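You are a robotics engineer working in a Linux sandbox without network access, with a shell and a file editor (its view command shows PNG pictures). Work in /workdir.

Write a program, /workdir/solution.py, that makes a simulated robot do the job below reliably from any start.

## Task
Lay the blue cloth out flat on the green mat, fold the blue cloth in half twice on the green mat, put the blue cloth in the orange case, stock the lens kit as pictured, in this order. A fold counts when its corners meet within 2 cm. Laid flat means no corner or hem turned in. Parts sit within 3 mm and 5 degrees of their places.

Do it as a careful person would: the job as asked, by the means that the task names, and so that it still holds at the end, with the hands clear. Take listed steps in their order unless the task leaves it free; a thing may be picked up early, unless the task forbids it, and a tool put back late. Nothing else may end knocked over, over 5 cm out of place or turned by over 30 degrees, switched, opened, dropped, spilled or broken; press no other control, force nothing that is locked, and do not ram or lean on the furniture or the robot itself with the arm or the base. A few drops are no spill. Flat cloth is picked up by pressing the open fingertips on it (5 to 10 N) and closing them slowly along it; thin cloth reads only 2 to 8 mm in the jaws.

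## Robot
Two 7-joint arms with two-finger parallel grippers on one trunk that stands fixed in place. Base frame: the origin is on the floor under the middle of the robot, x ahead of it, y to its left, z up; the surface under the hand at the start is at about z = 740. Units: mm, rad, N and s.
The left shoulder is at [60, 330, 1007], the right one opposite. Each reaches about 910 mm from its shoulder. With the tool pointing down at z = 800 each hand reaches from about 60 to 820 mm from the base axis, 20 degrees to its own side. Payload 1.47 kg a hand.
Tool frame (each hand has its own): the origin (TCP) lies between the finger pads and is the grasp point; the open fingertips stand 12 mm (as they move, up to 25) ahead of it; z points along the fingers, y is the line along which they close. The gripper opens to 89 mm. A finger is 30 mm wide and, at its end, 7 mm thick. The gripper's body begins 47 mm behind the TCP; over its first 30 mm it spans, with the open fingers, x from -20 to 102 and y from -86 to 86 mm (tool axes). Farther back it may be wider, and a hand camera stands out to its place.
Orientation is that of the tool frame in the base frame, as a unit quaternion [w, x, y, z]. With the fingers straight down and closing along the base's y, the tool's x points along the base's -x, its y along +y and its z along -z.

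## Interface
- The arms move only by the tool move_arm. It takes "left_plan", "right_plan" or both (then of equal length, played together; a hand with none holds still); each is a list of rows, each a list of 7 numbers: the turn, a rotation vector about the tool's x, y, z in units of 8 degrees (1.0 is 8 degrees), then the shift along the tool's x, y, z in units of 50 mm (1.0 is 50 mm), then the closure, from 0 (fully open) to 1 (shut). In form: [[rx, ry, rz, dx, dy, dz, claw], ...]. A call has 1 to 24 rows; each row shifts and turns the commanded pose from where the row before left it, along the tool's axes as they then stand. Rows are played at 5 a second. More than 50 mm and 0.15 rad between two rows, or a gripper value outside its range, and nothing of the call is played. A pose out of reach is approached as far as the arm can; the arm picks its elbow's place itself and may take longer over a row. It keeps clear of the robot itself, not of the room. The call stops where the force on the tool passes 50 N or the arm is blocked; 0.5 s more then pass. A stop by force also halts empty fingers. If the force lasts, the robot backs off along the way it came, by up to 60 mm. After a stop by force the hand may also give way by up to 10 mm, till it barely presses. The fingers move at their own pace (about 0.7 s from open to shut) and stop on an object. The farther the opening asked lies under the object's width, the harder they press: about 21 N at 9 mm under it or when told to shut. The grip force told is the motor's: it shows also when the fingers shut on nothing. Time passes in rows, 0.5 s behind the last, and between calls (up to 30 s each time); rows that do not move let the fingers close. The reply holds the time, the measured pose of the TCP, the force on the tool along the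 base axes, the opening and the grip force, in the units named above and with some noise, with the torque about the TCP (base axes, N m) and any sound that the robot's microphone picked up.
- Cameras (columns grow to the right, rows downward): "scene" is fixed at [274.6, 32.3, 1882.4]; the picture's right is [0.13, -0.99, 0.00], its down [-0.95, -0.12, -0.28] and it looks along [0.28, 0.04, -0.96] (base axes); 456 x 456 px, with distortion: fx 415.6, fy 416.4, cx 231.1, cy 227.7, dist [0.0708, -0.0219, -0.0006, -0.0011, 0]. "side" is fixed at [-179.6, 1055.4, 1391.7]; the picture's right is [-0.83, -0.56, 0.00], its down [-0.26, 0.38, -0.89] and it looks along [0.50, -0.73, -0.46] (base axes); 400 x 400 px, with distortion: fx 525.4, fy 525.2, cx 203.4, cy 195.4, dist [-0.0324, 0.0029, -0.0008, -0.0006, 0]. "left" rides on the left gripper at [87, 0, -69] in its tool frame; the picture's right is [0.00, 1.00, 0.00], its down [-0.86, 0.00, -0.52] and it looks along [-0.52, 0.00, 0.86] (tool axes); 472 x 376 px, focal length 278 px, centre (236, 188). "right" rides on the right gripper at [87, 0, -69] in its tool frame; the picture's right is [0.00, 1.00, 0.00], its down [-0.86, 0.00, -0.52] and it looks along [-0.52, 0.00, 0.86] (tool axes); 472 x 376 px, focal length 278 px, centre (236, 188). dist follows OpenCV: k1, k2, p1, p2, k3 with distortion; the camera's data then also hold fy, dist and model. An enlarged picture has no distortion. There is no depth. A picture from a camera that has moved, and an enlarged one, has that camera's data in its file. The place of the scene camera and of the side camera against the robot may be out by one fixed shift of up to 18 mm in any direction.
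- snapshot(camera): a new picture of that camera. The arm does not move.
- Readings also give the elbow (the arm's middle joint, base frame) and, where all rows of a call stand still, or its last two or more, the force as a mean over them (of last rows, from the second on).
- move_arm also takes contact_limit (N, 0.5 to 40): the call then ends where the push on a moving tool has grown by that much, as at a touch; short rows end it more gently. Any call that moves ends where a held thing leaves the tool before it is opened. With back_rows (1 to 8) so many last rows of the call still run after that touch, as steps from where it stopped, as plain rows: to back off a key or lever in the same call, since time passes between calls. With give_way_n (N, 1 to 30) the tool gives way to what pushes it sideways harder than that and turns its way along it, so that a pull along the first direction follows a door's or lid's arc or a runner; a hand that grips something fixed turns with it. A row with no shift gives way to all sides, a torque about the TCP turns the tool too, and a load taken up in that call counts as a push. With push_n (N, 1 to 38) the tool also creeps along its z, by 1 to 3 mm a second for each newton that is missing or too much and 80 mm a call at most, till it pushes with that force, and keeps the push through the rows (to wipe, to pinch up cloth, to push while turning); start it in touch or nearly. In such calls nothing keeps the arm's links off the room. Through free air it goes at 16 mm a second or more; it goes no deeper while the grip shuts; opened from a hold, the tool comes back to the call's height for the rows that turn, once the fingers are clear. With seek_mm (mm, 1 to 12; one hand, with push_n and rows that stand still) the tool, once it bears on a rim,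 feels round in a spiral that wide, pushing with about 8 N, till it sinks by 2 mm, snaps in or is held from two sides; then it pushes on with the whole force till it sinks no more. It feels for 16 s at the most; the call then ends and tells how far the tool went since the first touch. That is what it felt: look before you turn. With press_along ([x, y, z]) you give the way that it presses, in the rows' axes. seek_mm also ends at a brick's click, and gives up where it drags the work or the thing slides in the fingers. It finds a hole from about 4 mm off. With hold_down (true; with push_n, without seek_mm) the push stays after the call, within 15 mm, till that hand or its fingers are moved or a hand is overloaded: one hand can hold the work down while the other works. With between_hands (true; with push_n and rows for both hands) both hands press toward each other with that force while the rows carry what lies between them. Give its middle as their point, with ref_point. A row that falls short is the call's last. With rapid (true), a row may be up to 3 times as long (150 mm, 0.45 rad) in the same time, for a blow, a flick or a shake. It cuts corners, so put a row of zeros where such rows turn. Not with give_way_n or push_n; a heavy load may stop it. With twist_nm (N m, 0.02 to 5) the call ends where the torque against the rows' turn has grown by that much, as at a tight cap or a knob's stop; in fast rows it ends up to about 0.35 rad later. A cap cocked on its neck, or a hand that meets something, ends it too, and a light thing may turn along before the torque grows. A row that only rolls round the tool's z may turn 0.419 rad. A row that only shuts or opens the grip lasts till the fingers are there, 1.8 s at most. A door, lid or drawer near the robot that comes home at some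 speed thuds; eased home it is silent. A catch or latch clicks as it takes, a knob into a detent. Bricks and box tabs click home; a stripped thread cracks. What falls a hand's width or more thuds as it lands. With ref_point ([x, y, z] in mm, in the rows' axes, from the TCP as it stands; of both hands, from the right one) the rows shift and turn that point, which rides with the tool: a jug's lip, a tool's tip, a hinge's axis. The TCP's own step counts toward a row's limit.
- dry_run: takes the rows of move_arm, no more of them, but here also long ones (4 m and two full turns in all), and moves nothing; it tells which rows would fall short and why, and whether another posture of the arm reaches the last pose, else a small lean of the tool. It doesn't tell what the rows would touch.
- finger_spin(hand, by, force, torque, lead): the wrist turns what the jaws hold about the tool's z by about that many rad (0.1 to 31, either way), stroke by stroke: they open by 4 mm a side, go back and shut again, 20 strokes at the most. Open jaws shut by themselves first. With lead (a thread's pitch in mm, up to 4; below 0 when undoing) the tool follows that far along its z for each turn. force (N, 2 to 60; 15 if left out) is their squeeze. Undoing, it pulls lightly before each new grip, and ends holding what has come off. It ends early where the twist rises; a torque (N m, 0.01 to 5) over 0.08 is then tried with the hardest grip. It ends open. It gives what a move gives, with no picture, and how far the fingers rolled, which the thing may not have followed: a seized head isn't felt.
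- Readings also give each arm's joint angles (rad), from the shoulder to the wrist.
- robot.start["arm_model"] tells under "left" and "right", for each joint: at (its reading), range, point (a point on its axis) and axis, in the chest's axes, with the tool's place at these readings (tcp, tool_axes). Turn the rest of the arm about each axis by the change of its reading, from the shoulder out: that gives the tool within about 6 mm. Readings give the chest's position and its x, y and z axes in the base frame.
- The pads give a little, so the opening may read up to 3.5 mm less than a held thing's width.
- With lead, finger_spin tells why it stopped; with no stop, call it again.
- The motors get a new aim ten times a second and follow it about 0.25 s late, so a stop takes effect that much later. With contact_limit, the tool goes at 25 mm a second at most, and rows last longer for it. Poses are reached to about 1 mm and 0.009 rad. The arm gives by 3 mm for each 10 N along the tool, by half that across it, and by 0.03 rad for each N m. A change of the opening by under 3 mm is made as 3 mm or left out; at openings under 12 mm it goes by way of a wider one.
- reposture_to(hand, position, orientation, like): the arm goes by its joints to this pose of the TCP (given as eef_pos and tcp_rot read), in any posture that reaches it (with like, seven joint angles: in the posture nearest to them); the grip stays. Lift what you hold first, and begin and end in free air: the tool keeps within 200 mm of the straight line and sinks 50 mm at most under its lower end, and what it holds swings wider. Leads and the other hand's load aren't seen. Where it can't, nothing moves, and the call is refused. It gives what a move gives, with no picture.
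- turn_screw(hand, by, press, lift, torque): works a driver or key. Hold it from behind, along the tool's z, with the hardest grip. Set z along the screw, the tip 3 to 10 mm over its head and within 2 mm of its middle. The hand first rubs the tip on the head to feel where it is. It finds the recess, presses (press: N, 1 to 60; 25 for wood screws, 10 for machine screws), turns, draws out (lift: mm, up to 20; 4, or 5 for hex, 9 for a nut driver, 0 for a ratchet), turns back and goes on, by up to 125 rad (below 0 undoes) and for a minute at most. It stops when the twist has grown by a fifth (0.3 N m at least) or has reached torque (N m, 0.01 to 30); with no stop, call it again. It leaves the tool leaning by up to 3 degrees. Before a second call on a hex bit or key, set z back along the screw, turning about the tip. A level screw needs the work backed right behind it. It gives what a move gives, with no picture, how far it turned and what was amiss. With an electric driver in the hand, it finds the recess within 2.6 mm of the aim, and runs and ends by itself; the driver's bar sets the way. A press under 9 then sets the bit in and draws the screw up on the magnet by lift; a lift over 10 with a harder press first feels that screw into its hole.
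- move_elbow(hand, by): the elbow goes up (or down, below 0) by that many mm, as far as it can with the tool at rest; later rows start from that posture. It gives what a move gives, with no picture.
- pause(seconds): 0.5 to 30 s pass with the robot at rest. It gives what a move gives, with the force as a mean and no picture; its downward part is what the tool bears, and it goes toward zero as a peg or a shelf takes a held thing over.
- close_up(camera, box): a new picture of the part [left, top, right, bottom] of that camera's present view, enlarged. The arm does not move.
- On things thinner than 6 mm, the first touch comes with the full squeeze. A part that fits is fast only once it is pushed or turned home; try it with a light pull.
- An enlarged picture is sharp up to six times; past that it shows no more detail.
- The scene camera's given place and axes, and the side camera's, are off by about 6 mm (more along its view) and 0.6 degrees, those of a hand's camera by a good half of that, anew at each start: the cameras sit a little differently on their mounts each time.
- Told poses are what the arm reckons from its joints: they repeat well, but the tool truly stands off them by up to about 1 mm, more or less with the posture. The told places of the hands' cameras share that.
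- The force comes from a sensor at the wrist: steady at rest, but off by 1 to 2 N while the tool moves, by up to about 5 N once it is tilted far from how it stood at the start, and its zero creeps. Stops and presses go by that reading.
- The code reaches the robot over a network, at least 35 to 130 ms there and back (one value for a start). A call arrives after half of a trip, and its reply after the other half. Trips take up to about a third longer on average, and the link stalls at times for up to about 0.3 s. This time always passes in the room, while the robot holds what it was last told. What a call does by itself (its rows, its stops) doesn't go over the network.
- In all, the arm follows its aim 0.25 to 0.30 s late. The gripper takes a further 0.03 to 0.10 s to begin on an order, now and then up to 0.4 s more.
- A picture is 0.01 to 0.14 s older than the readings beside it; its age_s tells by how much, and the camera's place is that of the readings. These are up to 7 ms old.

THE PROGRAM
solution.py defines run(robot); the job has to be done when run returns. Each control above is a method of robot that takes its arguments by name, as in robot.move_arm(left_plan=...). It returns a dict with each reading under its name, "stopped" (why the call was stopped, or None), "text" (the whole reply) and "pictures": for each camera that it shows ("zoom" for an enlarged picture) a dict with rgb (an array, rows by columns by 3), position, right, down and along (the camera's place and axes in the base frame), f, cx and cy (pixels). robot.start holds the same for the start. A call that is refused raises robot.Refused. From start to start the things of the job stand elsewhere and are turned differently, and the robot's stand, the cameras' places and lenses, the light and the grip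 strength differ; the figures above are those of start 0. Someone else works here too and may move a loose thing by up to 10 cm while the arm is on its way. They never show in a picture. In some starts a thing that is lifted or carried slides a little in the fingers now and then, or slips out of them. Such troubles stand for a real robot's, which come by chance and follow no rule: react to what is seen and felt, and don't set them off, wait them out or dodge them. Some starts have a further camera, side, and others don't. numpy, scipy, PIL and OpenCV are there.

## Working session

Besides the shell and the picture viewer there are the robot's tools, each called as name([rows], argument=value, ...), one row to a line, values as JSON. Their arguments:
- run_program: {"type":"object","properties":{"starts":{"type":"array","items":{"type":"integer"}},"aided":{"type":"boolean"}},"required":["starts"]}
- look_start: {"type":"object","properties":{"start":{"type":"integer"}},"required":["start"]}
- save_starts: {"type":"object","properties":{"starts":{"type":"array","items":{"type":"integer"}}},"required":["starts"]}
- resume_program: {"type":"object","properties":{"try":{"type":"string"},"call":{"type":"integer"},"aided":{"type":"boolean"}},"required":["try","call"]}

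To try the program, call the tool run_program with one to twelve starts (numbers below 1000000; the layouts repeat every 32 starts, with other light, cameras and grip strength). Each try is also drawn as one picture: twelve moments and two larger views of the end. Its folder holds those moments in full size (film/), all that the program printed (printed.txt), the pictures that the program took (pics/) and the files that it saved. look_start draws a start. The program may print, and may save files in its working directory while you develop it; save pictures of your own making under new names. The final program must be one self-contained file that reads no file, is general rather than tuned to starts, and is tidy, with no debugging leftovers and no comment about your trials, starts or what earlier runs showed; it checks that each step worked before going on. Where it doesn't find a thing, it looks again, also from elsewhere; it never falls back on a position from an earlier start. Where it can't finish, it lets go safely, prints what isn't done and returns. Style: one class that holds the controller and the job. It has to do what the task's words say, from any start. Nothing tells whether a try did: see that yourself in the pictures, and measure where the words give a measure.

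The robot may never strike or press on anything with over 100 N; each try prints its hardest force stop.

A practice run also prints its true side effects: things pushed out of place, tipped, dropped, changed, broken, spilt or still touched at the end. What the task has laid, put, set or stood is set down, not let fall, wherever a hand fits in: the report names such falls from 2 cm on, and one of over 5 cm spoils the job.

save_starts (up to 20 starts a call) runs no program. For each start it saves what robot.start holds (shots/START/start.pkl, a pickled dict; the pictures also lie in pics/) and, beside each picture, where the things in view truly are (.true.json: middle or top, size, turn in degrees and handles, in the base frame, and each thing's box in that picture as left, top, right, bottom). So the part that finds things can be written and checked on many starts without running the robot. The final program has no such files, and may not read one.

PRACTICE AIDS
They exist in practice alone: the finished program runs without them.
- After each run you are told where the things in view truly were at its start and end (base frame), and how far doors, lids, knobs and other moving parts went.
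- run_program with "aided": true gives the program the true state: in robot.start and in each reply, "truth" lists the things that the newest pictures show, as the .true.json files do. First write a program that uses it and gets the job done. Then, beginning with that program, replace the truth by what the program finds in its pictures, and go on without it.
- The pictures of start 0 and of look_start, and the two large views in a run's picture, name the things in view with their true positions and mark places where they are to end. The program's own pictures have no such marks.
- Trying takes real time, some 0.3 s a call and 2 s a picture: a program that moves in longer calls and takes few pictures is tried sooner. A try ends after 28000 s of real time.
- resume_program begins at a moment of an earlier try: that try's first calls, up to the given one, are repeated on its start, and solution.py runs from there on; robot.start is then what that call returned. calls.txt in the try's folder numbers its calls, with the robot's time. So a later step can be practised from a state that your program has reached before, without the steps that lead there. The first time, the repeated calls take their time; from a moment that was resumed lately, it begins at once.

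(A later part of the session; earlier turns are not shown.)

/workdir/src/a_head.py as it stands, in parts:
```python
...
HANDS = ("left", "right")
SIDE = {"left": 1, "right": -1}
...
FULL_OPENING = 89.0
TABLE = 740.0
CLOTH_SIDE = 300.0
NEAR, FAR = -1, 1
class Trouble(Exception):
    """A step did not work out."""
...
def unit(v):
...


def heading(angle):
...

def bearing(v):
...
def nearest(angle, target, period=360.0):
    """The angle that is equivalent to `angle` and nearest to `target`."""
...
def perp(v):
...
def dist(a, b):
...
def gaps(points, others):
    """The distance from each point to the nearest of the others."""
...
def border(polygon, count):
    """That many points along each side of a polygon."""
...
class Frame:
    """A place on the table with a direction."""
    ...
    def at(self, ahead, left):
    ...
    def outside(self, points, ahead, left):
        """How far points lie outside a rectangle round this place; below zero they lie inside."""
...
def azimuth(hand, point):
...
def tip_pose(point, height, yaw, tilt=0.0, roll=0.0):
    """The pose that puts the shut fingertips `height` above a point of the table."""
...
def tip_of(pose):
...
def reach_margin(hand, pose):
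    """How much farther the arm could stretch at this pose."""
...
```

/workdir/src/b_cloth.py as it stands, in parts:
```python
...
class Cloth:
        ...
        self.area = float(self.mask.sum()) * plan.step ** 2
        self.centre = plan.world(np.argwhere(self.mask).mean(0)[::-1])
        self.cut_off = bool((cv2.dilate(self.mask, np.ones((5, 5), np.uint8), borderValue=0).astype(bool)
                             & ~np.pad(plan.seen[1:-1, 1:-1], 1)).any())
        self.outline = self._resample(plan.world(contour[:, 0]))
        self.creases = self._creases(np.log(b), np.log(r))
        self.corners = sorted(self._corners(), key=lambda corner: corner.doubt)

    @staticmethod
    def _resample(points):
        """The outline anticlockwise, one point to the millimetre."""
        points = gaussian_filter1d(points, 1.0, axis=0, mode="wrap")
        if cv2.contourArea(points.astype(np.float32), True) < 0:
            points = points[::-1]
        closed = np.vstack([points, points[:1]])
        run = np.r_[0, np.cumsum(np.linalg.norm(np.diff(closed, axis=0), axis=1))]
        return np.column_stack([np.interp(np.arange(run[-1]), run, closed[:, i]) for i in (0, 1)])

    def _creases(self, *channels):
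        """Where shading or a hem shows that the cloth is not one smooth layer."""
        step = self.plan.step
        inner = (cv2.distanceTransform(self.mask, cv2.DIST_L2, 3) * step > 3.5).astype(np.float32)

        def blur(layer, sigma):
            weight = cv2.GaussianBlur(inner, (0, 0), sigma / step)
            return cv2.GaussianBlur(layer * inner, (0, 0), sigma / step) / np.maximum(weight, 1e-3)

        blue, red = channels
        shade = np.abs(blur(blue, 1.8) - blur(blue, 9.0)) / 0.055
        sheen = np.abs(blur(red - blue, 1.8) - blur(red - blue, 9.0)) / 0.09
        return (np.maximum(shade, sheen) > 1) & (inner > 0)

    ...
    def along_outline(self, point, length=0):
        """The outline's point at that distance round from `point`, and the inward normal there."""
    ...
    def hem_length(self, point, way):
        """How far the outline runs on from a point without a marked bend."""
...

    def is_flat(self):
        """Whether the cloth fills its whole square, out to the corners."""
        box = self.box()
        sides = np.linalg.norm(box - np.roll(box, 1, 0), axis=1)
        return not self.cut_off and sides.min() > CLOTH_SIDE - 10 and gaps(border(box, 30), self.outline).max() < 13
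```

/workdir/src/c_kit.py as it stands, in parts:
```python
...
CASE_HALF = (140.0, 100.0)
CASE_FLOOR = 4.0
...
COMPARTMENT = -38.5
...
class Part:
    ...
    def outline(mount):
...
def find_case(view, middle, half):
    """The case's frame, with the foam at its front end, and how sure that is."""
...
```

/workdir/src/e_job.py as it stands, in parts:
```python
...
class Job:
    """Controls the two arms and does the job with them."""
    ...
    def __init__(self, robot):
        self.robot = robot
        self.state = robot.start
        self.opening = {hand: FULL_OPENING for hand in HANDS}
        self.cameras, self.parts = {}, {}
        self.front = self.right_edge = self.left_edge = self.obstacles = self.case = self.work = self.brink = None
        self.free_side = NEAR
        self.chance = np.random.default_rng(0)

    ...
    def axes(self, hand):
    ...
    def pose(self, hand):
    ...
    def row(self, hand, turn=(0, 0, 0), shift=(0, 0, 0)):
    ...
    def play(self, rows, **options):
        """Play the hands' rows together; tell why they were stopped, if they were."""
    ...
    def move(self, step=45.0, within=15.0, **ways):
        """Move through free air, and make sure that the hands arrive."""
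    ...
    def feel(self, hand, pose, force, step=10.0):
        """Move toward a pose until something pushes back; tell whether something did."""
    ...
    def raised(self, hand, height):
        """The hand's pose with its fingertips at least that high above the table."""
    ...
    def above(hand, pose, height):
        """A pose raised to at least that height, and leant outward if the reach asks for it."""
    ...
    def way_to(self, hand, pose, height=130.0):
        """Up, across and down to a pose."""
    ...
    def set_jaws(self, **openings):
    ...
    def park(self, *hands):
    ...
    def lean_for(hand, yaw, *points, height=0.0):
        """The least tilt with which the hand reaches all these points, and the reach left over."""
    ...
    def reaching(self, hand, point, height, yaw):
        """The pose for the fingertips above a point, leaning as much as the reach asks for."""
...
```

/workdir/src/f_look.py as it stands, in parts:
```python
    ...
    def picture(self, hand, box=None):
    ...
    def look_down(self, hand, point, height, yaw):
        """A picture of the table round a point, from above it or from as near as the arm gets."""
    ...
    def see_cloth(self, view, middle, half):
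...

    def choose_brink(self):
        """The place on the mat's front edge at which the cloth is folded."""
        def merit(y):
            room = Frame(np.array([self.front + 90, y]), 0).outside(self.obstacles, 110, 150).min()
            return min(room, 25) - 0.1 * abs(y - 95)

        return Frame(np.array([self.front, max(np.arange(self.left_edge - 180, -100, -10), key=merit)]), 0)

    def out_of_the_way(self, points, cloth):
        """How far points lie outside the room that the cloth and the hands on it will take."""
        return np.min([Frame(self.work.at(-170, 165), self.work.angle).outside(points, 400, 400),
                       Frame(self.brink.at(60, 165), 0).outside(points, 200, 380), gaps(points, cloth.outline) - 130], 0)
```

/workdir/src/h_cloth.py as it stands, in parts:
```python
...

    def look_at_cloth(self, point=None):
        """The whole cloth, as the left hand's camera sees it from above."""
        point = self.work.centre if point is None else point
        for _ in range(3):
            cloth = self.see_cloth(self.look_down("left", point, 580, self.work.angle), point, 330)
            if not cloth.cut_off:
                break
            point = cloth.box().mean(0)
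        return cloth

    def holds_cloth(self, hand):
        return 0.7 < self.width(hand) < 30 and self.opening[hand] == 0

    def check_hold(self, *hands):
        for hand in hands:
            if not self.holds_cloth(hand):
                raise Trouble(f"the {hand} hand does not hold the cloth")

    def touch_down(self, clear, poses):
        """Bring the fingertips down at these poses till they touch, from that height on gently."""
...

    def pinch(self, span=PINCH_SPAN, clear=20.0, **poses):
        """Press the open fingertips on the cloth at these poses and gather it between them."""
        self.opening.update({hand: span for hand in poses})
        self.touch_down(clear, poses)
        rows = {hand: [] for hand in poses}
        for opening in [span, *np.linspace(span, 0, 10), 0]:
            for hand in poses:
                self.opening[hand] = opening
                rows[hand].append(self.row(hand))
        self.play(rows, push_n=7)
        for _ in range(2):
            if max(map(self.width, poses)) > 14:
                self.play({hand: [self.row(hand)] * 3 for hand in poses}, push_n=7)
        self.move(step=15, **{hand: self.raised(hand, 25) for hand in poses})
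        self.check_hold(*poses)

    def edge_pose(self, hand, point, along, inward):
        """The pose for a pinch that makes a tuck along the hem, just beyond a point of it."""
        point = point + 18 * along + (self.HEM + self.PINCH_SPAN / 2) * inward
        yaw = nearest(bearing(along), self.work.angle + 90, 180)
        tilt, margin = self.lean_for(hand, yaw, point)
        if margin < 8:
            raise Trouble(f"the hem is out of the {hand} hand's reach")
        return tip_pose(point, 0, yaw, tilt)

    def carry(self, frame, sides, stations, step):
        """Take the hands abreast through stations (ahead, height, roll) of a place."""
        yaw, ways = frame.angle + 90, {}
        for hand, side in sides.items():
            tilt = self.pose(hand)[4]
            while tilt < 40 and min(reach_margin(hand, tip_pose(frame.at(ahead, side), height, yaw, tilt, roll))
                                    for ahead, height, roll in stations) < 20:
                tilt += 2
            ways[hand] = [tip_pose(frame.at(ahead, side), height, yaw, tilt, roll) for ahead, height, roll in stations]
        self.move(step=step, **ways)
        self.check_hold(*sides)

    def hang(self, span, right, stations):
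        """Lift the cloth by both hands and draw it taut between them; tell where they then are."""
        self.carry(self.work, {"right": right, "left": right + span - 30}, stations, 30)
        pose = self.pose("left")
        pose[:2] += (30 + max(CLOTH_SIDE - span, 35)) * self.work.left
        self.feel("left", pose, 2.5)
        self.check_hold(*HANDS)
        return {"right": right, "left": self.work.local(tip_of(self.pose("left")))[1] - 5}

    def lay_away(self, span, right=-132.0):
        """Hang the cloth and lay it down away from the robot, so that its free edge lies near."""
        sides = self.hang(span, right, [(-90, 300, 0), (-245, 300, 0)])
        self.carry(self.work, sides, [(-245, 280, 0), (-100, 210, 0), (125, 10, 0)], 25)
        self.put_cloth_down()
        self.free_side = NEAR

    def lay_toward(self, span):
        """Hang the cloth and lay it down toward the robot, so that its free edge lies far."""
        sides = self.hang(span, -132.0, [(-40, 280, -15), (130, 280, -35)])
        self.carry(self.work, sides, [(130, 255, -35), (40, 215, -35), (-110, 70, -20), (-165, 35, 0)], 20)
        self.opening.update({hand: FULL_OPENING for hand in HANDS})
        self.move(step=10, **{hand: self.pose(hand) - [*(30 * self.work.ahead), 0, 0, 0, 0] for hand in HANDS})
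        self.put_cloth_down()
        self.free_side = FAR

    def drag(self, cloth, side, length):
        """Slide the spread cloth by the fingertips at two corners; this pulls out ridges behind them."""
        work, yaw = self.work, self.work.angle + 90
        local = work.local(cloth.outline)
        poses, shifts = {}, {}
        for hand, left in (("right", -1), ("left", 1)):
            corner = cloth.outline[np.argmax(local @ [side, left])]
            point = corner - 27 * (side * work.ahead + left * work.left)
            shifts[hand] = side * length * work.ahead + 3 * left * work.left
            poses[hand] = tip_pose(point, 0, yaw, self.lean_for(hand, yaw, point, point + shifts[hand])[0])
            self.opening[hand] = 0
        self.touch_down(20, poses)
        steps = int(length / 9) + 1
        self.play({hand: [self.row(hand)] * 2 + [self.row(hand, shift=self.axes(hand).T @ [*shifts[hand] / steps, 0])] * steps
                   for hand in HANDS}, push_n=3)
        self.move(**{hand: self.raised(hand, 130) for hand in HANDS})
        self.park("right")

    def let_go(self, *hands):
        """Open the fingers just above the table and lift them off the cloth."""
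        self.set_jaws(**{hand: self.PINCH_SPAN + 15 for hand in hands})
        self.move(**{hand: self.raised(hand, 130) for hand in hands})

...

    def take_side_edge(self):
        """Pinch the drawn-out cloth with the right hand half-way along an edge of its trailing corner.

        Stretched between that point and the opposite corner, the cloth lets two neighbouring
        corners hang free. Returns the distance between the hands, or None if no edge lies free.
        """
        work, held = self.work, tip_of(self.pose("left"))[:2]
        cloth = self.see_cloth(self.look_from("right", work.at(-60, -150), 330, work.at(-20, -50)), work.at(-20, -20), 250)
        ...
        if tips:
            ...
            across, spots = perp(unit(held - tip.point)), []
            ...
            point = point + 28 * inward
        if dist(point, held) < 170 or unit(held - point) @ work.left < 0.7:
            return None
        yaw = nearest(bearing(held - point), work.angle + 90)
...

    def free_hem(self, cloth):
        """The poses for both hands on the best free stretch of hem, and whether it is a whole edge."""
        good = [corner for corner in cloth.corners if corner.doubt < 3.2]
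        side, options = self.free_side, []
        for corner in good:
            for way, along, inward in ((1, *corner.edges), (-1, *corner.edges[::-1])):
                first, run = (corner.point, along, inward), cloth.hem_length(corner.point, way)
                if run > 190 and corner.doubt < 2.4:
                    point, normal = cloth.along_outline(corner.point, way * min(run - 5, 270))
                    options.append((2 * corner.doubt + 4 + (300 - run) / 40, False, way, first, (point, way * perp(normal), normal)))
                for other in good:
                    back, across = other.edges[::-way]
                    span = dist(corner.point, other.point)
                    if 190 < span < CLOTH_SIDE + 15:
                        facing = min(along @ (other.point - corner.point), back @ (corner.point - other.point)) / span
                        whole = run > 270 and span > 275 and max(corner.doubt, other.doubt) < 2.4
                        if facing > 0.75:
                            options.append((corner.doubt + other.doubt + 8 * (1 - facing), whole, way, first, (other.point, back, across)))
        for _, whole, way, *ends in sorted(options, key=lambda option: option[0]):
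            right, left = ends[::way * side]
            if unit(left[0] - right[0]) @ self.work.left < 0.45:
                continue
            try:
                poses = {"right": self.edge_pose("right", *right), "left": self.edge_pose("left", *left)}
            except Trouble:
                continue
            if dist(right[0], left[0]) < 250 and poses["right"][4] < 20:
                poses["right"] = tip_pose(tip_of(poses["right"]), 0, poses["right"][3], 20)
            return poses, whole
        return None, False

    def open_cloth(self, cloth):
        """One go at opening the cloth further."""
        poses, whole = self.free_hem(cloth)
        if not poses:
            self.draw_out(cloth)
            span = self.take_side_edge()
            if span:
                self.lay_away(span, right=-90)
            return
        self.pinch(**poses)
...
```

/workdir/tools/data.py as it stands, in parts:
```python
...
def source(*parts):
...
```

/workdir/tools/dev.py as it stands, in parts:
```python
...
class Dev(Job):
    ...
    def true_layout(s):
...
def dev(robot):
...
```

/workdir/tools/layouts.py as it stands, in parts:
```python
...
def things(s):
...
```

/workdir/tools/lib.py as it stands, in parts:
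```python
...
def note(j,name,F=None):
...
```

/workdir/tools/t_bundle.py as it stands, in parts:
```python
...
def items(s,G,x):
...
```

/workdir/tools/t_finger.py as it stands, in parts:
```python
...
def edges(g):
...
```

View /workdir/view/a.png

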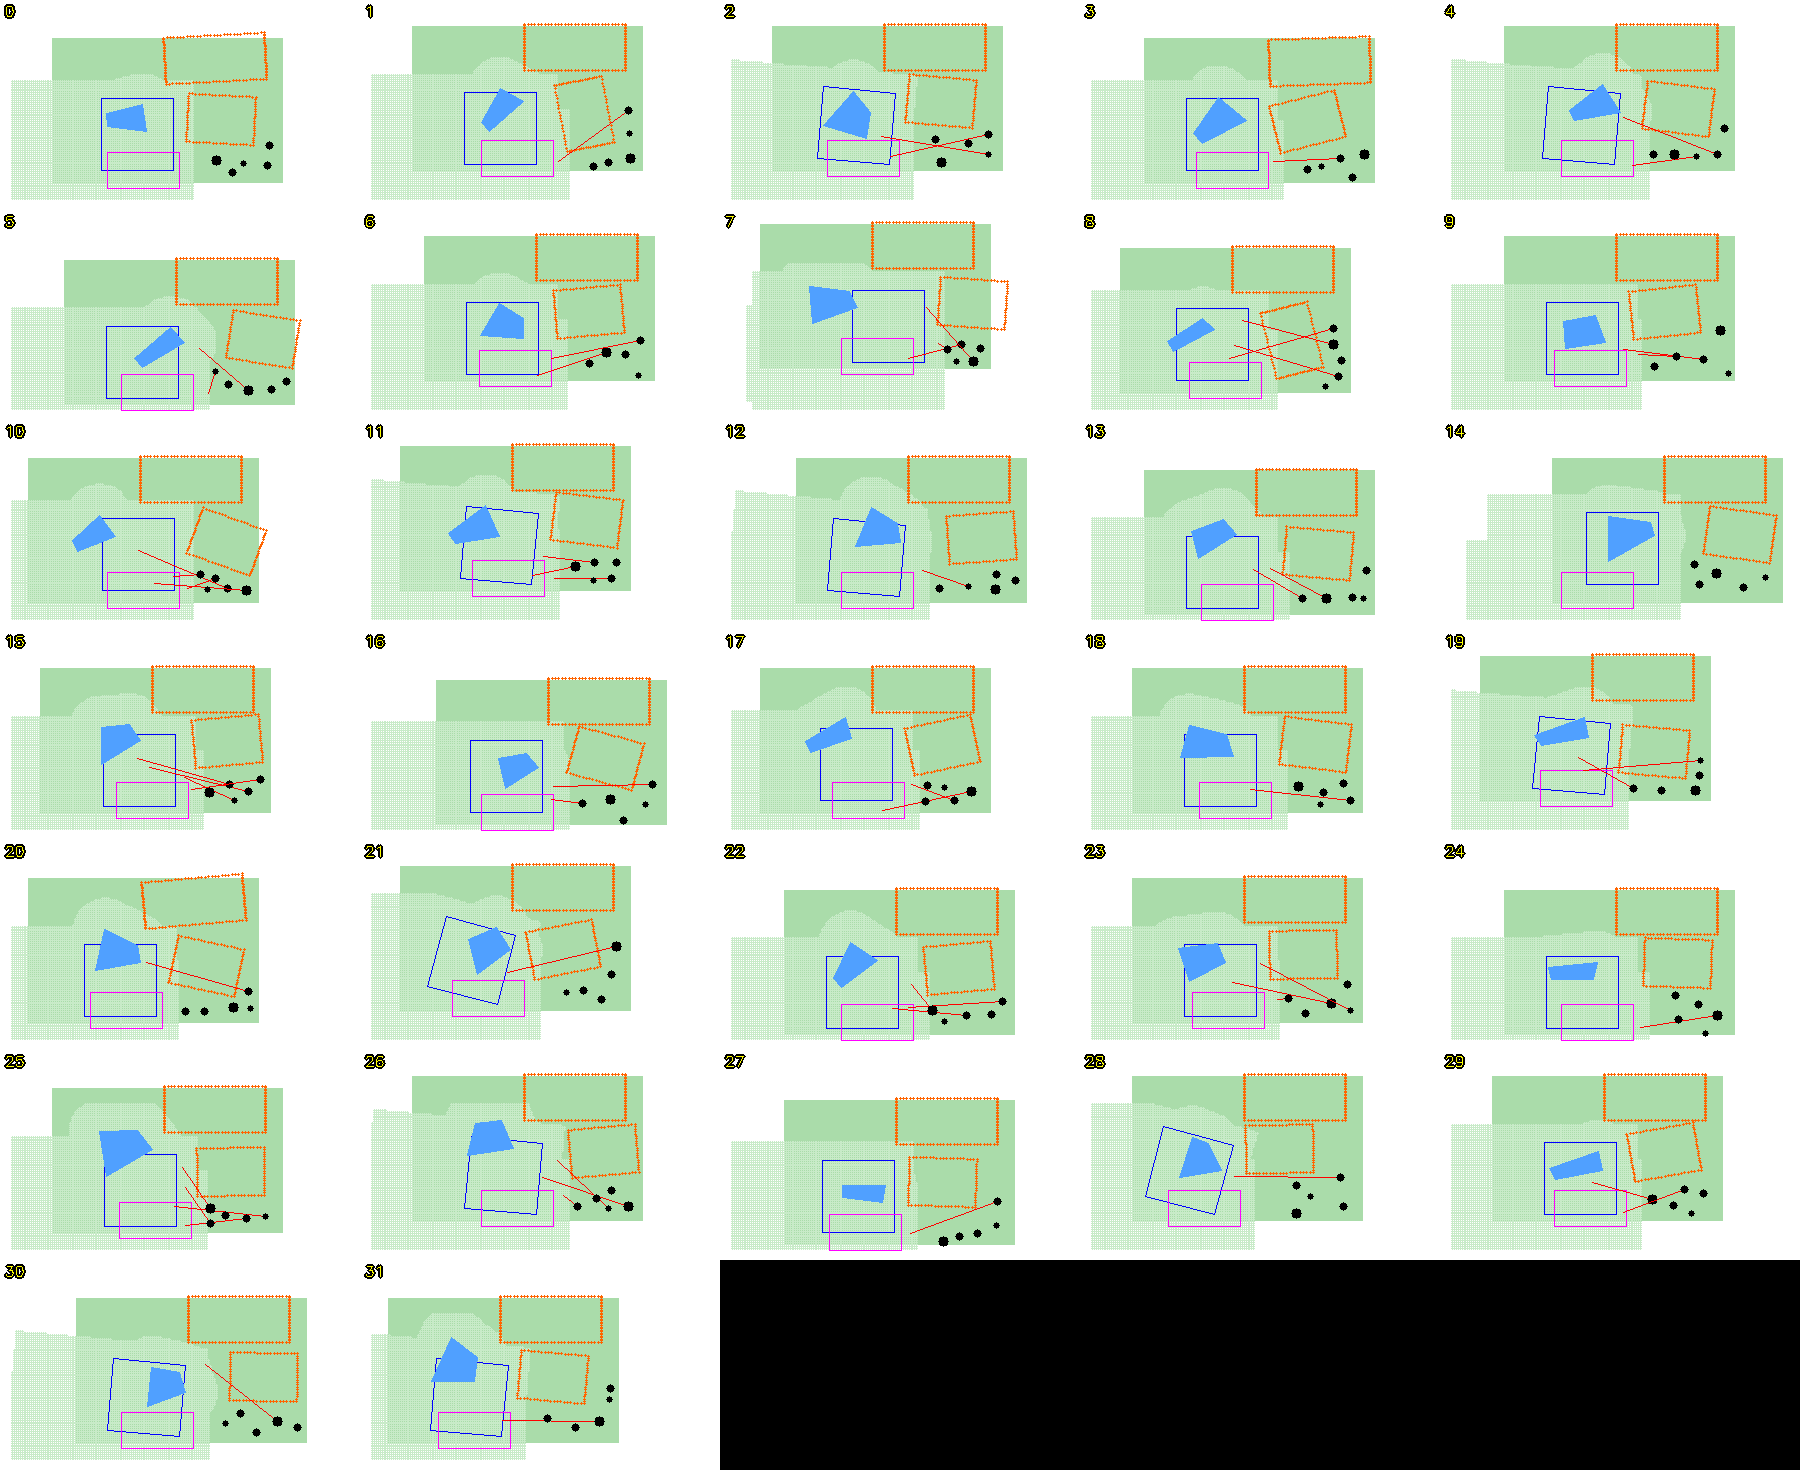

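```bash
cd /workdir && sed -n '/^def run/,$p' runs/029_*/solution.py | cut -c1-260; grep -v -E "snapshot|close_up" runs/029_*/log.txt | tail -22 | cut -c1-170; grep touch_down runs/051_*/log.txt | cut -c1-170
```

```text
def run(robot):
    j=dev(robot); j.act('snapshot',camera='scene'); j.true_layout(); out=[]
    cloth=j.look_at_cloth()
    try:
        square(j,cloth,Frame(j.work.centre,45),Frame(j.work.centre,0))
        cloth=j.look_at_cloth(); out.append(('F3',j.n,gaps(j),sides(cloth)))
    except Exception as e: out.append(repr(e))
    print(out,'%.0f'%(_time.time()-j.t0))
work Frame(centre=array([565., -10.]), angle=0)
2 t298 move<look_down<look_at_cloth L[503, -10, 459, 0, 19, 0] F[-1, 0, 0] w88.8 
edge 79.63861639517177 -66.46803743153555
4 t302 move<park L[399, 479, 294, 20, 0, 0] F[0, 0, 0] w88.8 
5 t307 move<touch_down R[510, -55, 26, 135, 0, -5] F[0, 0, 0] w45.6 
6 t309 feel<touch_down R[511, -55, 0, 135, 0, -5] F[-1, 0, 1] w46.1 stopped in row 4 (right hand): the force on the tool changed by as much as was asked; the commanded 
7 t310  R[511, -55, 0, 135, 0, -5] F[-4, -1, 9] w46.8 
8 t313  R[527, -40, 1, 135, 0, -5] F[-3, -3, 7] w6.7 
9 t315 move R[527, -39, 23, 135, 0, -5] F[0, 0, 0] w2.4 
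11 t317 move<carry R[569, 3, 159, 135, 0, 0] F[0, 0, 0] w2.4 
12 t321 move L[600, 194, 140, -90, 75, 0] F[1, -2, 1] w88.8 
15 t327 move<carry R[504, -10, 17, 90, 0, -35] F[0, 0, 0] w2.4 
17 t328 set_jaws<slip_off R[504, -10, 18, 90, 0, -35] F[0, 0, 0] w23.5 
18 t329 move<slip_off R[479, -10, 55, 90, 0, -35] F[0, 0, 0] w23.5 
19 t331 move<put_cloth_down<slip_off L[600, 195, 140, -90, 75, 0] F[1, -2, 1] w88.8 R[479, -9, 131, 90, 0, -35] F[0, 0, 0] w88.8 
20 t334 move<park<put_cloth_down R[380, -331, 294, 20, 0, 0] F[-1, 0, 0] w88.8 
21 t338 move<look_down<look_at_cloth L[502, -9, 460, 0, 19, 0] F[-1, 0, 0] w88.8 
9 t261 move<touch_down<pinch L[468, 39, 20, 0, 0, 0] F[0, 0, 0] w49.9 
10 t263 feel<touch_down<pinch L[467, 40, -1, 0, 0, 0] F[0, 0, 1] w49.9 stopped in row 4 (left hand): the force on the tool changed by as much as was asked; the commanded 
```

```bash
cd /workdir && cat > tools/t_r.py <<'E'
import sys,time; sys.path.insert(0,'/workdir/tools')
from data import *
import layouts
S=source(); globals().update(S); exec(open('/workdir/tools/dev.py').read())
class R: start={}
for s in range(32):
    j=Job(R); j.T=T=layouts.things(s); j.log=lambda *a:None; Dev.true_layout(j)
    c=j.case.at(COMPARTMENT,0); W=Frame(c,nearest(j.case.angle,-90,90)); o=[]
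    for h in HANDS:
        m={t:min(reach_margin(h,tip_pose(W.at(a,0),hh,W.angle+90,t,r)) for a,hh,r in((65,190,-30),(65,134,-30),(30,109,-30),(-60,22,-30))) for t in range(0,41,5)}
        t=next((t for t in m if m[t]>15),max(m,key=m.get)); o.append((t,int(m[t])))
    print(s,c.round(),int(W.angle),o,end=' | ' if s%2==0 else '\n')
print(T.get('leaflet'))
E
python3 tools/t_r.py
```

```text
0 [ 631. -132.] -93 [(5, 24), (0, 18)] | 1 [ 690. -176.] -79 [(30, 15), (0, 37)]
2 [ 708. -131.] -95 [(25, 27), (20, 19)] | 3 [ 629. -233.] -76 [(40, 17), (0, 124)]
4 [ 678. -203.] -97 [(30, 20), (5, 19)] | 5 [ 594. -306.] -99 [(40, 17), (0, 117)]
6 [ 700. -164.] -85 [(30, 21), (5, 19)] | 7 [ 735. -339.] -94 [(40, -101), (5, 26)]
8 [ 621. -122.] -76 [(0, 39), (0, 73)] | 9 [ 697. -147.] -84 [(25, 23), (5, 15)]
10 [ 606. -228.] -110 [(20, 25), (0, 43)] | 11 [ 715. -155.] -97 [(30, 23), (20, 20)]
12 [ 633. -300.] -86 [(40, -19), (0, 120)] | 13 [ 573. -203.] -95 [(5, 23), (0, 100)]
14 [ 654. -460.] -98 [(40, -144), (0, 94)] | 15 [ 660. -157.] -85 [(15, 20), (0, 33)]
16 [ 602. -234.] -105 [(20, 25), (0, 62)] | 17 [ 655. -213.] -78 [(35, 17), (0, 89)]
18 [ 655. -191.] -97 [(20, 17), (0, 18)] | 19 [ 623. -103.] -95 [(0, 31), (5, 16)]
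20 [609. -70.] -102 [(0, 52), (15, 19)] | 21 [663. -57.] -79 [(0, 36), (10, 24)]
22 [ 596. -282.] -85 [(40, 13), (0, 150)] | 23 [ 648. -141.] -89 [(10, 22), (0, 21)]
24 [ 615. -201.] -92 [(15, 24), (0, 72)] | 25 [ 618. -172.] -89 [(10, 26), (0, 63)]
26 [ 708. -301.] -85 [(40, -68), (0, 53)] | 27 [ 577. -138.] -92 [(0, 51), (0, 68)]
28 [713. -42.] -89 [(10, 19), (30, 20)] | 29 [ 708. -220.] -80 [(40, -15), (0, 39)]
30 [ 640. -309.] -91 [(40, -22), (0, 101)] | 31 [642. -14.] -95 [(0, 57), (30, 30)]
None
```

```bash
cd /workdir && tail -2 runs/029_*/log.txt | cut -c1-200 && python3 - <<'E'
import re
s=open('src/h_cloth.py').read()

# looking
old=s[s.index('    def look_at_cloth('):s.index('    def holds_cloth(')]
new='''    def look_at_cloth(self):
        """The whole cloth as seen from above. It is sought first where it was left."""
        places = [self.cloth_place, self.work.centre, self.case.centre, self.work.at(0, 250), self.case.centre - [200, 0]]
        for _ in range(7):
            place = places.pop(0)
            hand, other = HANDS if place[1] > max(self.case.centre[1] + 110, -150) else HANDS[::-1]
            self.park(other)
            try:
                cloth = self.see_cloth(self.look_down(hand, place, 580, self.work.angle), place, 330)
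            except Trouble:
                places.append(place)
                continue
            self.cloth_place = cloth.box().mean(0)
            if not cloth.cut_off or dist(place, self.cloth_place) < 20:
                return cloth
            places.insert(0, self.cloth_place)
        raise Trouble("the cloth is not to be seen")

    def cloth_below(self, hand):
        """The cloth as a hovering hand sees it round its fingertips."""
        return self.see_cloth(self.picture(hand), tip_of(self.pose(hand)), 220)

'''
s=s.replace(old,new)

old=s[s.index('    def pinch('):s.index('    def edge_pose(')]
new='''    def pinch(self, span=PINCH_SPAN, clear=20.0, drift=(0, 0), **poses):
        """Press the open fingertips on the cloth at these poses and gather it between them, drifting meanwhile."""
        self.opening.update({hand: span for hand in poses})
        self.touch_down(clear, poses)
        rows = {hand: [self.row(hand)] * 2 for hand in poses}
        for opening in np.linspace(span, 0, 10)[1:]:
            for hand in poses:
                self.opening[hand] = opening
                rows[hand].append(self.row(hand, shift=[*drift, 0] @ self.axes(hand) / 9))
        self.play({hand: rows[hand] + [self.row(hand)] * 2 for hand in poses}, push_n=7)
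        for _ in range(2):
            if max(map(self.width, poses)) > 14:
                self.play({hand: [self.row(hand)] * 3 for hand in poses}, push_n=7)
        self.move(step=15, **{hand: self.raised(hand, 25) for hand in poses})
        self.check_hold(*poses)

'''
s=s.replace(old,new)

old=s[s.index('    def edge_pose('):s.index('    def carry(')]
new='''    def can_pinch(self, point):
        """Whether the fingers have level ground round a point: on the mat, or on the floor of the case."""
        compartment = Frame(self.case.at(COMPARTMENT, 0), self.case.angle)
        return point[0] > self.front + 28 and (self.case.outside(point, *CASE_HALF) > 38 or compartment.outside(point, 58, 58) < 0)

    def edge_pose(self, hand, point, along, inward):
        """The pose for a pinch that makes a tuck along the hem, just beyond a point of it."""
        point = point + 18 * along + (self.HEM + self.PINCH_SPAN / 2) * inward
        yaw = nearest(bearing(along), self.work.angle + 90, 180)
        tilt, margin = self.lean_for(hand, yaw, point)
        if margin < 8 or not self.can_pinch(point):
            raise Trouble(f"the hem is out of the {hand} hand's reach")
        return tip_pose(point, 0, yaw, tilt)

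'''
s=s.replace(old,new)

old=s[s.index('    def lay_away('):s.index('    def lay_toward(')]
new='''    def shake(self):
        """Flap the hanging cloth, so that what clings to it falls free."""
        swings = [35, 35, -35, -35, 35, 35, -35, -35, 0, 0, 0]
        self.play({hand: [self.row(hand, shift=[*swing * self.work.ahead, 0] @ self.axes(hand)) for swing in swings] for hand in HANDS})
        self.check_hold(*HANDS)

    def lay_away(self, span, right=-132.0):
        """Hang the cloth and lay it down away from the robot, so that its free edge lies near."""
        sides = self.hang(span, right, [(-90, 300, 0), (-245, 300, 0)])
        if self.shaking:
            self.shake()
        self.carry(self.work, sides, [(-245, 280, 0), (-100, 210, 0), (125, 10, 0)], 25)
        self.put_cloth_down()
        self.free_side = NEAR

'''
s=s.replace(old,new)

old=s[s.index('    def drag('):s.index('    def let_go(')]
new='''    def drag(self, cloth, side):
        """Slide the spread cloth by the fingertips at two corners; this pulls out ridges behind them."""
        work, yaw = self.work, self.work.angle + 90
        length = np.clip(CLOTH_SIDE / 2 - np.max(work.local(cloth.outline)[:, 0] * side), 65, 140)
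        poses, shifts = {}, {}
        for hand, left in SIDE.items():
            outward = side * work.ahead + left * work.left
            point = cloth.farthest(outward) - 27 * outward
            if side == NEAR:
                length = min(length, point[0] - self.front - 12)
            shifts[hand] = side * work.ahead + 0.04 * left * work.left
            poses[hand] = tip_pose(point, 0, yaw, self.lean_for(hand, yaw, point, point + length * shifts[hand])[0])
        if length < 25:
            return
        self.opening.update(left=0, right=0)
        self.touch_down(20, poses)
        steps = int(length / 9) + 1
        self.play({hand: [self.row(hand)] * 2 + [self.row(hand, shift=[*shifts[hand] * length / steps, 0] @ self.axes(hand))] * steps
                   for hand in HANDS}, push_n=3)
        self.move(**{hand: self.raised(hand, 130) for hand in HANDS})

'''
s=s.replace(old,new)

old=s[s.index('    def let_go('):s.index('    def take_side_edge(')]
new='''    def slip_off(self, *hands):
        """Open the leaning fingers a little and draw them back off the cloth."""
        self.set_jaws(**{hand: 24 for hand in hands})
        self.move(step=15, **{hand: self.pose(hand) - [*45 * self.axes(hand)[:, 2], 0, 0, 0] for hand in hands})

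    def put_cloth_down(self):
        """Lay whatever the hands hold of the cloth on the mat, let go, and lift the hands clear."""
        work, holding = self.work, [hand for hand in HANDS if self.holds_cloth(hand)]
        if any(tip_of(self.pose(hand))[2] > TABLE + 45 for hand in holding):
            hand, other = HANDS if "left" in holding else HANDS[::-1]
            self.set_jaws(**{other: FULL_OPENING})
            self.park(other)
            stations = [(-130, 400), (-110, 280), (70, 20)]
            self.move(step=30, **{hand: [self.raised(hand, 350)] + [self.reaching(hand, work.at(ahead, 0), height, work.angle + 45)
                                                                    for ahead, height in stations]})
            self.cloth_place, holding = work.centre, [hand]
        if holding:
            self.set_jaws(**{hand: self.PINCH_SPAN + 15 for hand in holding})
        low = [hand for hand in HANDS if tip_of(self.pose(hand))[2] < TABLE + 120]
        if low:
            self.move(**{hand: self.raised(hand, 130) for hand in low})
        self.opening.update({hand: FULL_OPENING for hand in HANDS})

    # ------------------------------------------------------------------------------ laying flat

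    def take_anywhere(self, hand, cloth):
        """Pinch the cloth, at its likeliest corner if the hand can get at that."""
        grips = [(corner.doubt, corner.point + 30 * corner.inward, corner.inward) for corner in cloth.corners]
        grips += [(20 + depth / 10, point + depth * inward, inward)
                  for depth in (30, 60) for point, inward in map(cloth.along_outline, cloth.outline[::45])]
        choices = []
        for doubt, point, inward in grips:
            yaw = nearest(bearing(inward) + 90, azimuth(hand, point), 180)
            tilt, margin = self.lean_for(hand, yaw, point)
            if margin > 10 and self.can_pinch(point):
                choices.append((doubt + self.chance.uniform(0, 1), tip_pose(point, 0, yaw, tilt)))
        if not choices:
            raise Trouble("the cloth is out of reach")
        self.pinch(clear=60, **{hand: min(choices, key=lambda choice: choice[0])[1]})
        self.move(step=35, **{hand: self.raised(hand, 110)})

    def draw_out(self, cloth):
        """Hang the cloth from the left hand by a corner, and lay it out in a line, lowest corner first."""
        work = self.work
        self.park("right")
        self.take_anywhere("left", cloth)
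        end = min(225, self.left_edge - 55 - work.centre[1])
        stations = [(end - 265, 300), (end - 395, 430), (end - 375, 375), (end - 245, 300), (end, 30)]
        way = [self.reaching("left", work.at(-20, side), height, work.angle) for side, height in stations]
        self.move(step=35, left=way[:2])
        self.check_hold("left")
        self.move(step=25, left=way[2:])
        self.check_hold("left")

'''
s=s.replace(old,new)
s=s.replace('''        if dist(point, held) < 170 or unit(held - point) @ work.left < 0.7:
''','''        if dist(point, held) < 170 or unit(held - point) @ work.left < 0.7 or not self.can_pinch(point):
''')

old=s[s.index('    def free_hem('):]
new='''    def free_hem(self, cloth):
        """The poses for both hands on the best free stretch of hem; None if there is none."""
        good = [corner for corner in cloth.corners if corner.doubt < 3.2]
        options = []
        for corner in good:
            for way, along, inward in ((1, *corner.edges), (-1, *corner.edges[::-1])):
                first, run = (corner.point, along, inward), cloth.hem_length(corner.point, way)
                if run > 190 and corner.doubt < 2.4:
                    point, normal = cloth.along_outline(corner.point, way * min(run - 5, self.hem_span))
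                    options.append((2 * corner.doubt + 4 + (300 - run) / 40, way, first, (point, way * perp(normal), normal)))
                for other in good:
                    back, across = other.edges[::-way]
                    span = dist(corner.point, other.point)
                    if 190 < span < CLOTH_SIDE + 15:
                        facing = min(along @ (other.point - corner.point), back @ (corner.point - other.point)) / span
                        if facing > 0.75:
                            options.append((corner.doubt + other.doubt + 8 * (1 - facing), way, first, (other.point, back, across)))
        for _, way, *ends in sorted(options, key=lambda option: option[0]):
            right, left = ends[::way * NEAR]
            if unit(left[0] - right[0]) @ self.work.left < 0.45:
                continue
            try:
                poses = {"right": self.edge_pose("right", *right), "left": self.edge_pose("left", *left)}
            except Trouble:
                continue
            if dist(right[0], left[0]) < 250 and poses["right"][4] < 20:
                poses["right"] = tip_pose(tip_of(poses["right"]), 0, poses["right"][3], 20)
            return poses
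        return None

    def lay_anew(self, cloth):
        """Take the spread cloth by the corners of its free edge, lay it down from the other side and pull it smooth."""
        side, square = self.free_side, cloth.frame(self.work.angle)
        corners = {hand: cloth.farthest(side * square.ahead + left * square.left) for hand, left in SIDE.items()}
        poses = {hand: self.edge_pose(hand, corners[hand], -left * square.left, -side * square.ahead) for hand, left in SIDE.items()}
        self.pinch(**poses)
        (self.lay_toward if side == NEAR else self.lay_away)(dist(*map(tip_of, poses.values())))
        cloth = self.look_at_cloth()
        if cloth.is_spread():
            self.drag(cloth, self.free_side)

    def open_cloth(self, cloth, afresh):
        """One go at opening the cloth further; `afresh` rules out the grips that only improve on how it lies."""
        self.cloth_place = self.work.centre
        if self.case.outside(cloth.centre, *CASE_HALF) < 20:
            self.park("left")
            return self.take_anywhere("right", cloth)
        if cloth.is_spread() and not afresh:
            if cloth.outline[:, 0].min() < self.front + 5:
                return self.drag(cloth, FAR)
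            return self.lay_anew(cloth)
        poses = None if afresh else self.free_hem(cloth)
        if poses:
            self.pinch(**poses)
            return self.lay_away(dist(*map(tip_of, poses.values())))
        self.draw_out(cloth)
        span = self.take_side_edge()
        if span:
            self.lay_away(span, right=-90)
'''
s=s.replace(old,new)
open('src/h_cloth.py','w').write(s)

s=open('src/b_cloth.py').read()
old=s[s.index('    def is_flat('):]
new='''    def frame(self, angle):
        """The middle of the cloth's box, facing along the side that is nearest to that angle."""
        box = self.box()
        return Frame(box.mean(0), nearest(bearing(box[1] - box[0]), angle, 90))

    def farthest(self, direction):
        return self.outline[np.argmax(self.outline @ direction)]

    def edge(self, frame, axis, sign, across):
        """Where the outline crosses an axis of a frame on one side, that far off the axis."""
        local = frame.local(self.outline)
        near = local[(np.abs(local[:, 1 - axis] - across) < 14) & (sign * local[:, axis] > 0), axis]
        if len(near) < 10:
            raise Trouble("the cloth does not lie where it did")
        return float(np.median(near))

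    def is_spread(self):
        return self.area > 0.73 * CLOTH_SIDE ** 2

    def is_folded(self, folds):
        """Whether the cloth fills the rectangle, and no more, that it has when flat or folded that often."""
        box = self.box()
        sides = np.sort([dist(box[0], box[1]), dist(box[1], box[2])])
        least, most = (((290, 290), (320, 320)), ((138, 285), (165, 315)), ((135, 135), (175, 175)))[folds]
        return (not self.cut_off and (least < sides).all() and (sides < most).all()
                and gaps(border(box, 30), self.outline).max() < (13, 20, 25)[folds])
'''
s=s.replace(old,new)
open('src/b_cloth.py','w').write(s)

s=open('src/e_job.py').read()
s=s.replace('''        self.front = self.right_edge = self.left_edge = self.obstacles = self.case = self.work = self.brink = None
''','''        self.front = self.right_edge = self.left_edge = self.obstacles = None
        self.case = self.work = self.brink = self.cloth_place = None
        self.shaking, self.hem_span = True, 270
''')
s=s.replace('''        for hand in hands:
            try:
                self.move(**{hand: self.way_to(hand, self.PARKED[hand])})
''','''        for hand in hands:
            try:
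                if dist(self.pose(hand), self.PARKED[hand]) > 20:
                    self.move(**{hand: self.way_to(hand, self.PARKED[hand])})
''')
open('src/e_job.py','w').write(s)

s=open('src/f_look.py').read()
old=s[s.index('    def choose_brink('):]
new='''    def choose_brink(self):
        """The place on the table's front edge at which the cloth is folded."""
        def merit(y):
            room = min(Frame(np.array([self.front + 60, y]), 0).outside(self.obstacles, 80, 150).min(),
                       Frame(np.array([self.front + 100, y + 40]), 0).outside(self.obstacles, 80, 85).min())
            return min(room, 25) - 0.1 * abs(y - 85)

        return Frame(np.array([self.front - 10, max(np.arange(self.left_edge - 180, 20, -10), key=merit)]), 0)

    def packing_way(self):
        """The middle of the case's compartment, facing the wall from which the cloth is laid into it."""
        return Frame(self.case.at(COMPARTMENT, 0), nearest(self.case.angle, -90, 90))

    def out_of_the_way(self, points, cloth):
        """How far points lie outside the room that the cloth and the hands on it will take."""
        packing = self.packing_way()
        return np.min([Frame(self.work.at(-170, 165), self.work.angle).outside(points, 400, 400),
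                       Frame(self.brink.at(70, 175), 0).outside(points, 200, 380), gaps(points, cloth.outline) - 130,
                       Frame(packing.at(-250, 0), packing.angle).outside(points, 200, 125)], 0)
'''
s=s.replace(old,new)
open('src/f_look.py','w').write(s)

open('src/i_fold.py','w').write('''
    # ------------------------------------------------------------------------------ folding

    def toe_pose(self, ahead, side, height, opening=0.0):
        """The right hand's pose at the brink, leaning toward the table, with its lower fingertip at that place."""
        forward, up = opening / 2 * heading(40)
        return tip_pose(self.brink.at(ahead + forward, side), height + up, 90, 0, -40)

    def feel_brink(self):
        """Find the table's front edge with a fingertip."""
        self.opening["right"] = self.PINCH_SPAN
        self.park("left")
        self.move(step=30, right=self.way_to("right", self.toe_pose(-40, -22, -26, self.PINCH_SPAN)))
        goal = self.toe_pose(20, -22, -26, self.PINCH_SPAN)
        if not self.feel("right", goal, 2.5, step=4):
            raise Trouble("the fingertip did not meet the table's edge")
        self.brink = Frame(self.brink.at(18 + self.pose("right")[0] - goal[0], 0), 0)
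        self.move(step=30, right=[self.toe_pose(-40, -22, height, self.PINCH_SPAN) for height in (-26, 130)])

    def fold_once(self, cloth):
        """Lift the flat cloth by its middle line, and lay it down with its hems just over the table's edge."""
        square, sides, poses = cloth.frame(self.work.angle), {hand: 128 * left for hand, left in SIDE.items()}, {}
        self.move(**{hand: self.way_to(hand, self.reaching(hand, square.at(0, side), 150, square.angle + 90))
                     for hand, side in sides.items()})
        for hand, side in sides.items():
            below = self.cloth_below(hand)
            far, near = (below.edge(square, 0, sign, side - 8 * SIDE[hand]) for sign in (FAR, NEAR))
            hem = below.edge(square, 1, SIDE[hand], 0)
            if abs(far - near - CLOTH_SIDE) > 14 or abs(far + near) > 30 or abs(hem - side) > 40:
                raise Trouble("the cloth does not lie where it did")
            poses[hand] = self.reaching(hand, square.at((far + near) / 2, hem - 22 * SIDE[hand]), 0, square.angle + 90)
        self.pinch(**poses)
        sides = {hand: left * dist(*map(tip_of, poses.values())) / 2 for hand, left in SIDE.items()}
        self.move(step=20, **{hand: self.raised(hand, 150) for hand in HANDS})
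        self.carry(self.brink, sides, [(-25, 160, 0), (-25, 75, 0)], 25)
        self.carry(self.brink, sides, [(40, 70, 20), (82, 52, 30), (114, 18, 32)], 15)
        self.cloth_place = self.brink.at(60, 0)
        self.slip_off(*HANDS)

    def fold_again(self, cloth):
        """Lift the folded cloth across its middle, by its hems and by its crease, and lay it down sideways."""
        strip = Frame(self.brink.at(60, self.brink.local(cloth.box().mean(0))[1]), 0)
        self.move(left=self.way_to("left", tip_pose(strip.at(50, 0), 130, 0)))
        below = self.cloth_below("left")
        middle = self.brink.local(strip.centre)[1] + np.mean([below.edge(strip, 1, sign, ahead) for sign in (1, -1) for ahead in (-35, 35)])
        hems, crease = (60 + below.edge(strip, 0, sign, 0) for sign in (NEAR, FAR))
        self.note(hems, crease, middle)
        if not -32 < hems < -4 or abs(crease - hems - CLOTH_SIDE / 2) > 16:
            raise Trouble("the hems do not lie just over the table's edge")
        span, side = self.PINCH_SPAN, middle - 22
        self.opening["right"] = span
        self.move(right=self.way_to("right", self.toe_pose(-45, side, 20, span)))
        self.move(step=10, right=[self.toe_pose(ahead, side, -26, span) for ahead in (-40, -2)])
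        self.move(step=4, right=self.toe_pose(1, side, -3, span))
        rows = []
        for opening in np.linspace(span, 0, 8)[1:]:
            self.opening["right"] = opening
            rows.append(self.row("right", shift=(0, -span / 14, 0)))
        self.play({"right": rows + [self.row("right")] * 3})
        self.check_hold("right")
        self.pinch(left=tip_pose(self.brink.at(crease - 22, middle), 0, 0))
        stations = [(1, middle, 25, 0), (30, middle, 155, 0), (50, -70, 155, 20), (50, -70, 130, 25),
                    (50, -20, 105, 30), (50, 50, 40, 35), (50, 90, 16, 35), (50, 115, 16, 35)]
        self.move(step=15, right=[self.toe_pose(ahead, side - 22, height) for ahead, side, height, _ in stations],
                  left=[tip_pose(self.brink.at(ahead + crease - 26, side), height, 0, 0, -roll) for ahead, side, height, roll in stations])
        self.check_hold(*HANDS)
        self.cloth_place = self.brink.at(110, 55)
        self.slip_off(*HANDS)

    def put_in_case(self, cloth):
        """Take the folded cloth by the back of its last fold and lay it into the case."""
        piece, way = cloth.frame(-90), self.packing_way()
        stations = [(80, 190, -25), (80, 125, -25), (30, 100, -30), (-45, CASE_FLOOR + 18, -30)]
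        tilt = max(self.lean_for("right", piece.angle + 90, piece.at(-85, 0))[0],
                   self.tilt_through("right", way, 0, stations, 0))
        self.park("left")
        self.move(right=self.way_to("right", self.above("right", tip_pose(piece.at(-60, 0), 0, piece.angle + 90, tilt), 130)))
        below = self.cloth_below("right")
        back, middle = below.edge(piece, 0, NEAR, 0), np.mean([below.edge(piece, 1, sign, -40) for sign in (1, -1)])
        if dist(below.centre, cloth.centre) > 15:
            raise Trouble("the cloth does not lie where it did")
        self.pinch(44, 25, 22 * piece.ahead, right=tip_pose(piece.at(back + 12, middle), 0, piece.angle + 90, tilt, -4))
        self.carry(piece, {"right": middle}, [(20, 160, 0)], 20)
        self.carry(way, {"right": 0}, [(-40, 220, 0)], 25)
        case, score = find_case(self.picture("right"), self.case.centre, 130)
        self.note(case, score)
        if score > 1.2:
            self.case = case
        self.cloth_place = self.packing_way().centre
        self.carry(self.packing_way(), {"right": 0}, stations, 15)
        self.slip_off("right")

    def lies_on_mat(self, cloth):
        x, y = cloth.outline.T
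        return x.min() > self.front + 3 and y.max() < self.left_edge - 3 and self.case.outside(cloth.outline, *CASE_HALF).min() > 0

    def lies_in_case(self, cloth):
        return self.packing_way().outside(cloth.outline, 99, 99).max() < 0

    def pack_cloth(self):
        """Look at the cloth and take it one step further, till it lies folded in the case."""
        folds, setbacks = 0, 0
        for _ in range(self.goes):
            cloth = self.look_at_cloth()
            if folds and not cloth.is_folded(folds):
                folds = folds - 1 if cloth.is_folded(folds - 1) else 0
            if folds == 2 and self.lies_in_case(cloth):
                return
            if setbacks > 1 or folds == 2 and not self.lies_on_mat(cloth):
                folds = 0
            try:
                if folds == 2:
                    self.put_in_case(cloth)
                elif folds == 1:
                    folds = 2
                    self.fold_again(cloth)
                elif cloth.is_folded(0) and self.lies_on_mat(cloth) and setbacks < 2:
                    folds = 1
                    self.fold_once(cloth)
                else:
                    self.open_cloth(cloth, afresh=setbacks > 1)
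                setbacks = 0
            except Trouble as trouble:
                self.tell(f"Handling the cloth: {trouble}.")
                setbacks += 1
            self.put_cloth_down()
        raise Trouble("the cloth did not get folded and into the case")
''')
s=open('src/h_cloth.py').read()
old=s[s.index('    def carry('):s.index('    def hang(')]
new='''    @staticmethod
    def tilt_through(hand, frame, side, stations, tilt):
        """The least tilt, from this one on, with which a hand reaches stations (ahead, height, roll) of a place."""
        while tilt < 40 and min(reach_margin(hand, tip_pose(frame.at(ahead, side), height, frame.angle + 90, tilt, roll))
                                for ahead, height, roll in stations) < 20:
            tilt += 2
        return tilt

    def carry(self, frame, sides, stations, step):
        """Take the hands abreast through stations (ahead, height, roll) of a place."""
        tilts = {hand: self.tilt_through(hand, frame, side, stations, self.pose(hand)[4]) for hand, side in sides.items()}
        self.move(step=step, **{hand: [tip_pose(frame.at(ahead, side), height, frame.angle + 90, tilts[hand], roll)
                                       for ahead, height, roll in stations] for hand, side in sides.items()})
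        self.check_hold(*sides)

'''
s=s.replace(old,new)
open('src/h_cloth.py','w').write(s)
E
cat > tools/t_r.py <<'E'
import sys,time; sys.path.insert(0,'/workdir/tools')
from data import *
import layouts
S=source(); globals().update(S); exec(open('/workdir/tools/dev.py').read())
class R: start={}
for s in range(32):
    j=Job(R); j.T=T=layouts.things(s); j.log=lambda *a:None; Dev.true_layout(j); B=j.brink
    f1=[j.tilt_through(h,B,128*SIDE[h],[(40, 70, 20), (82, 52, 30), (114, 18, 32)],0) for h in HANDS]
    p1=[j.lean_for(h,j.work.angle+90,j.work.at(0,128*SIDE[h]))[0] for h in HANDS]
    f2=min(reach_margin('right',j.toe_pose(a,sd-22,hh)) for a,sd,hh in((50,115,16),(30,0,155)))
    f2l=min(reach_margin('left',tip_pose(B.at(a+108,sd),hh,0,0,-r)) for a,sd,hh,r in((50,115,16,35),(50,-70,155,20)))
    sp=j.lean_for('right',0,B.at(110,135))
    print(s,int(j.front),int(B.centre[1]),'room',int(min(Frame(B.at(70,0),0).outside(j.obstacles,80,150).min(),Frame(B.at(110,40),0).outside(j.obstacles,80,85).min())),f1,p1,int(f2),int(f2l),sp[0],int(sp[1]),end=' | ' if s%2==0 else '\n')
E
python3 tools/t_r.py
```

```text
21 t338 move<look_down<look_at_cloth L[502, -9, 460, 0, 19, 0] F[-1, 0, 0] w88.8 
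22 close_up [[634, -70, 741], [619, -72, 748], [583, -89, 741], [583, -74, 741]] 0.28 778.0
0 365 85 room 29 [0, 0] [0, 0] 184 199 0 41 | 1 415 85 room 34 [0, 0] [0, 0] 165 156 10 32
2 415 85 room 58 [0, 0] [0, 0] 165 156 10 32 | 3 365 95 room 24 [0, 0] [0, 0] 175 204 0 33
4 415 85 room 43 [0, 0] [0, 0] 165 156 10 32 | 5 315 85 room 137 [0, 0] [0, 0] 199 242 0 70
6 415 85 room 36 [0, 0] [0, 0] 165 156 10 32 | 7 465 85 room 99 [0, 12] [0, 0] 142 111 20 28
8 365 135 room 32 [0, 0] [0, 0] 137 218 15 31 | 9 415 85 room 31 [0, 0] [0, 0] 165 156 10 32
10 365 85 room 50 [0, 0] [0, 0] 184 199 0 41 | 11 415 85 room 69 [0, 0] [0, 0] 165 156 10 32
12 365 85 room 141 [0, 0] [0, 0] 184 199 0 41 | 13 315 85 room 39 [0, 0] [0, 0] 199 242 0 70
14 365 85 room 287 [0, 0] [0, 0] 184 199 0 41 | 15 365 85 room 46 [0, 0] [0, 0] 184 199 0 41
16 315 85 room 88 [0, 0] [0, 0] 199 242 0 70 | 17 365 115 room 28 [0, 0] [0, 0] 156 211 10 36
18 365 85 room 64 [0, 0] [0, 0] 184 199 0 41 | 19 415 185 room 27 [0, 10] [0, 0] 73 186 40 7
20 365 185 room 24 [0, 0] [0, 0] 89 232 40 27 | 21 415 205 room 29 [0, 14] [0, 10] 55 190 40 -10
22 315 85 room 54 [0, 0] [0, 0] 199 242 0 70 | 23 365 85 room 41 [0, 0] [0, 0] 184 199 0 41
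24 315 85 room 70 [0, 0] [0, 0] 199 242 0 70 | 25 365 105 room 29 [0, 0] [0, 0] 165 207 0 25
26 415 85 room 77 [0, 0] [0, 0] 165 156 10 32 | 27 315 85 room 24 [0, 0] [0, 0] 199 242 0 70
28 415 125 room 27 [0, 0] [0, 15] 129 170 20 25 | 29 415 85 room 23 [0, 0] [0, 0] 165 156 10 32
30 365 85 room 144 [0, 0] [0, 0] 184 199 0 41 | 31 365 165 room 24 [0, 0] [0, 0] 109 227 30 32
```

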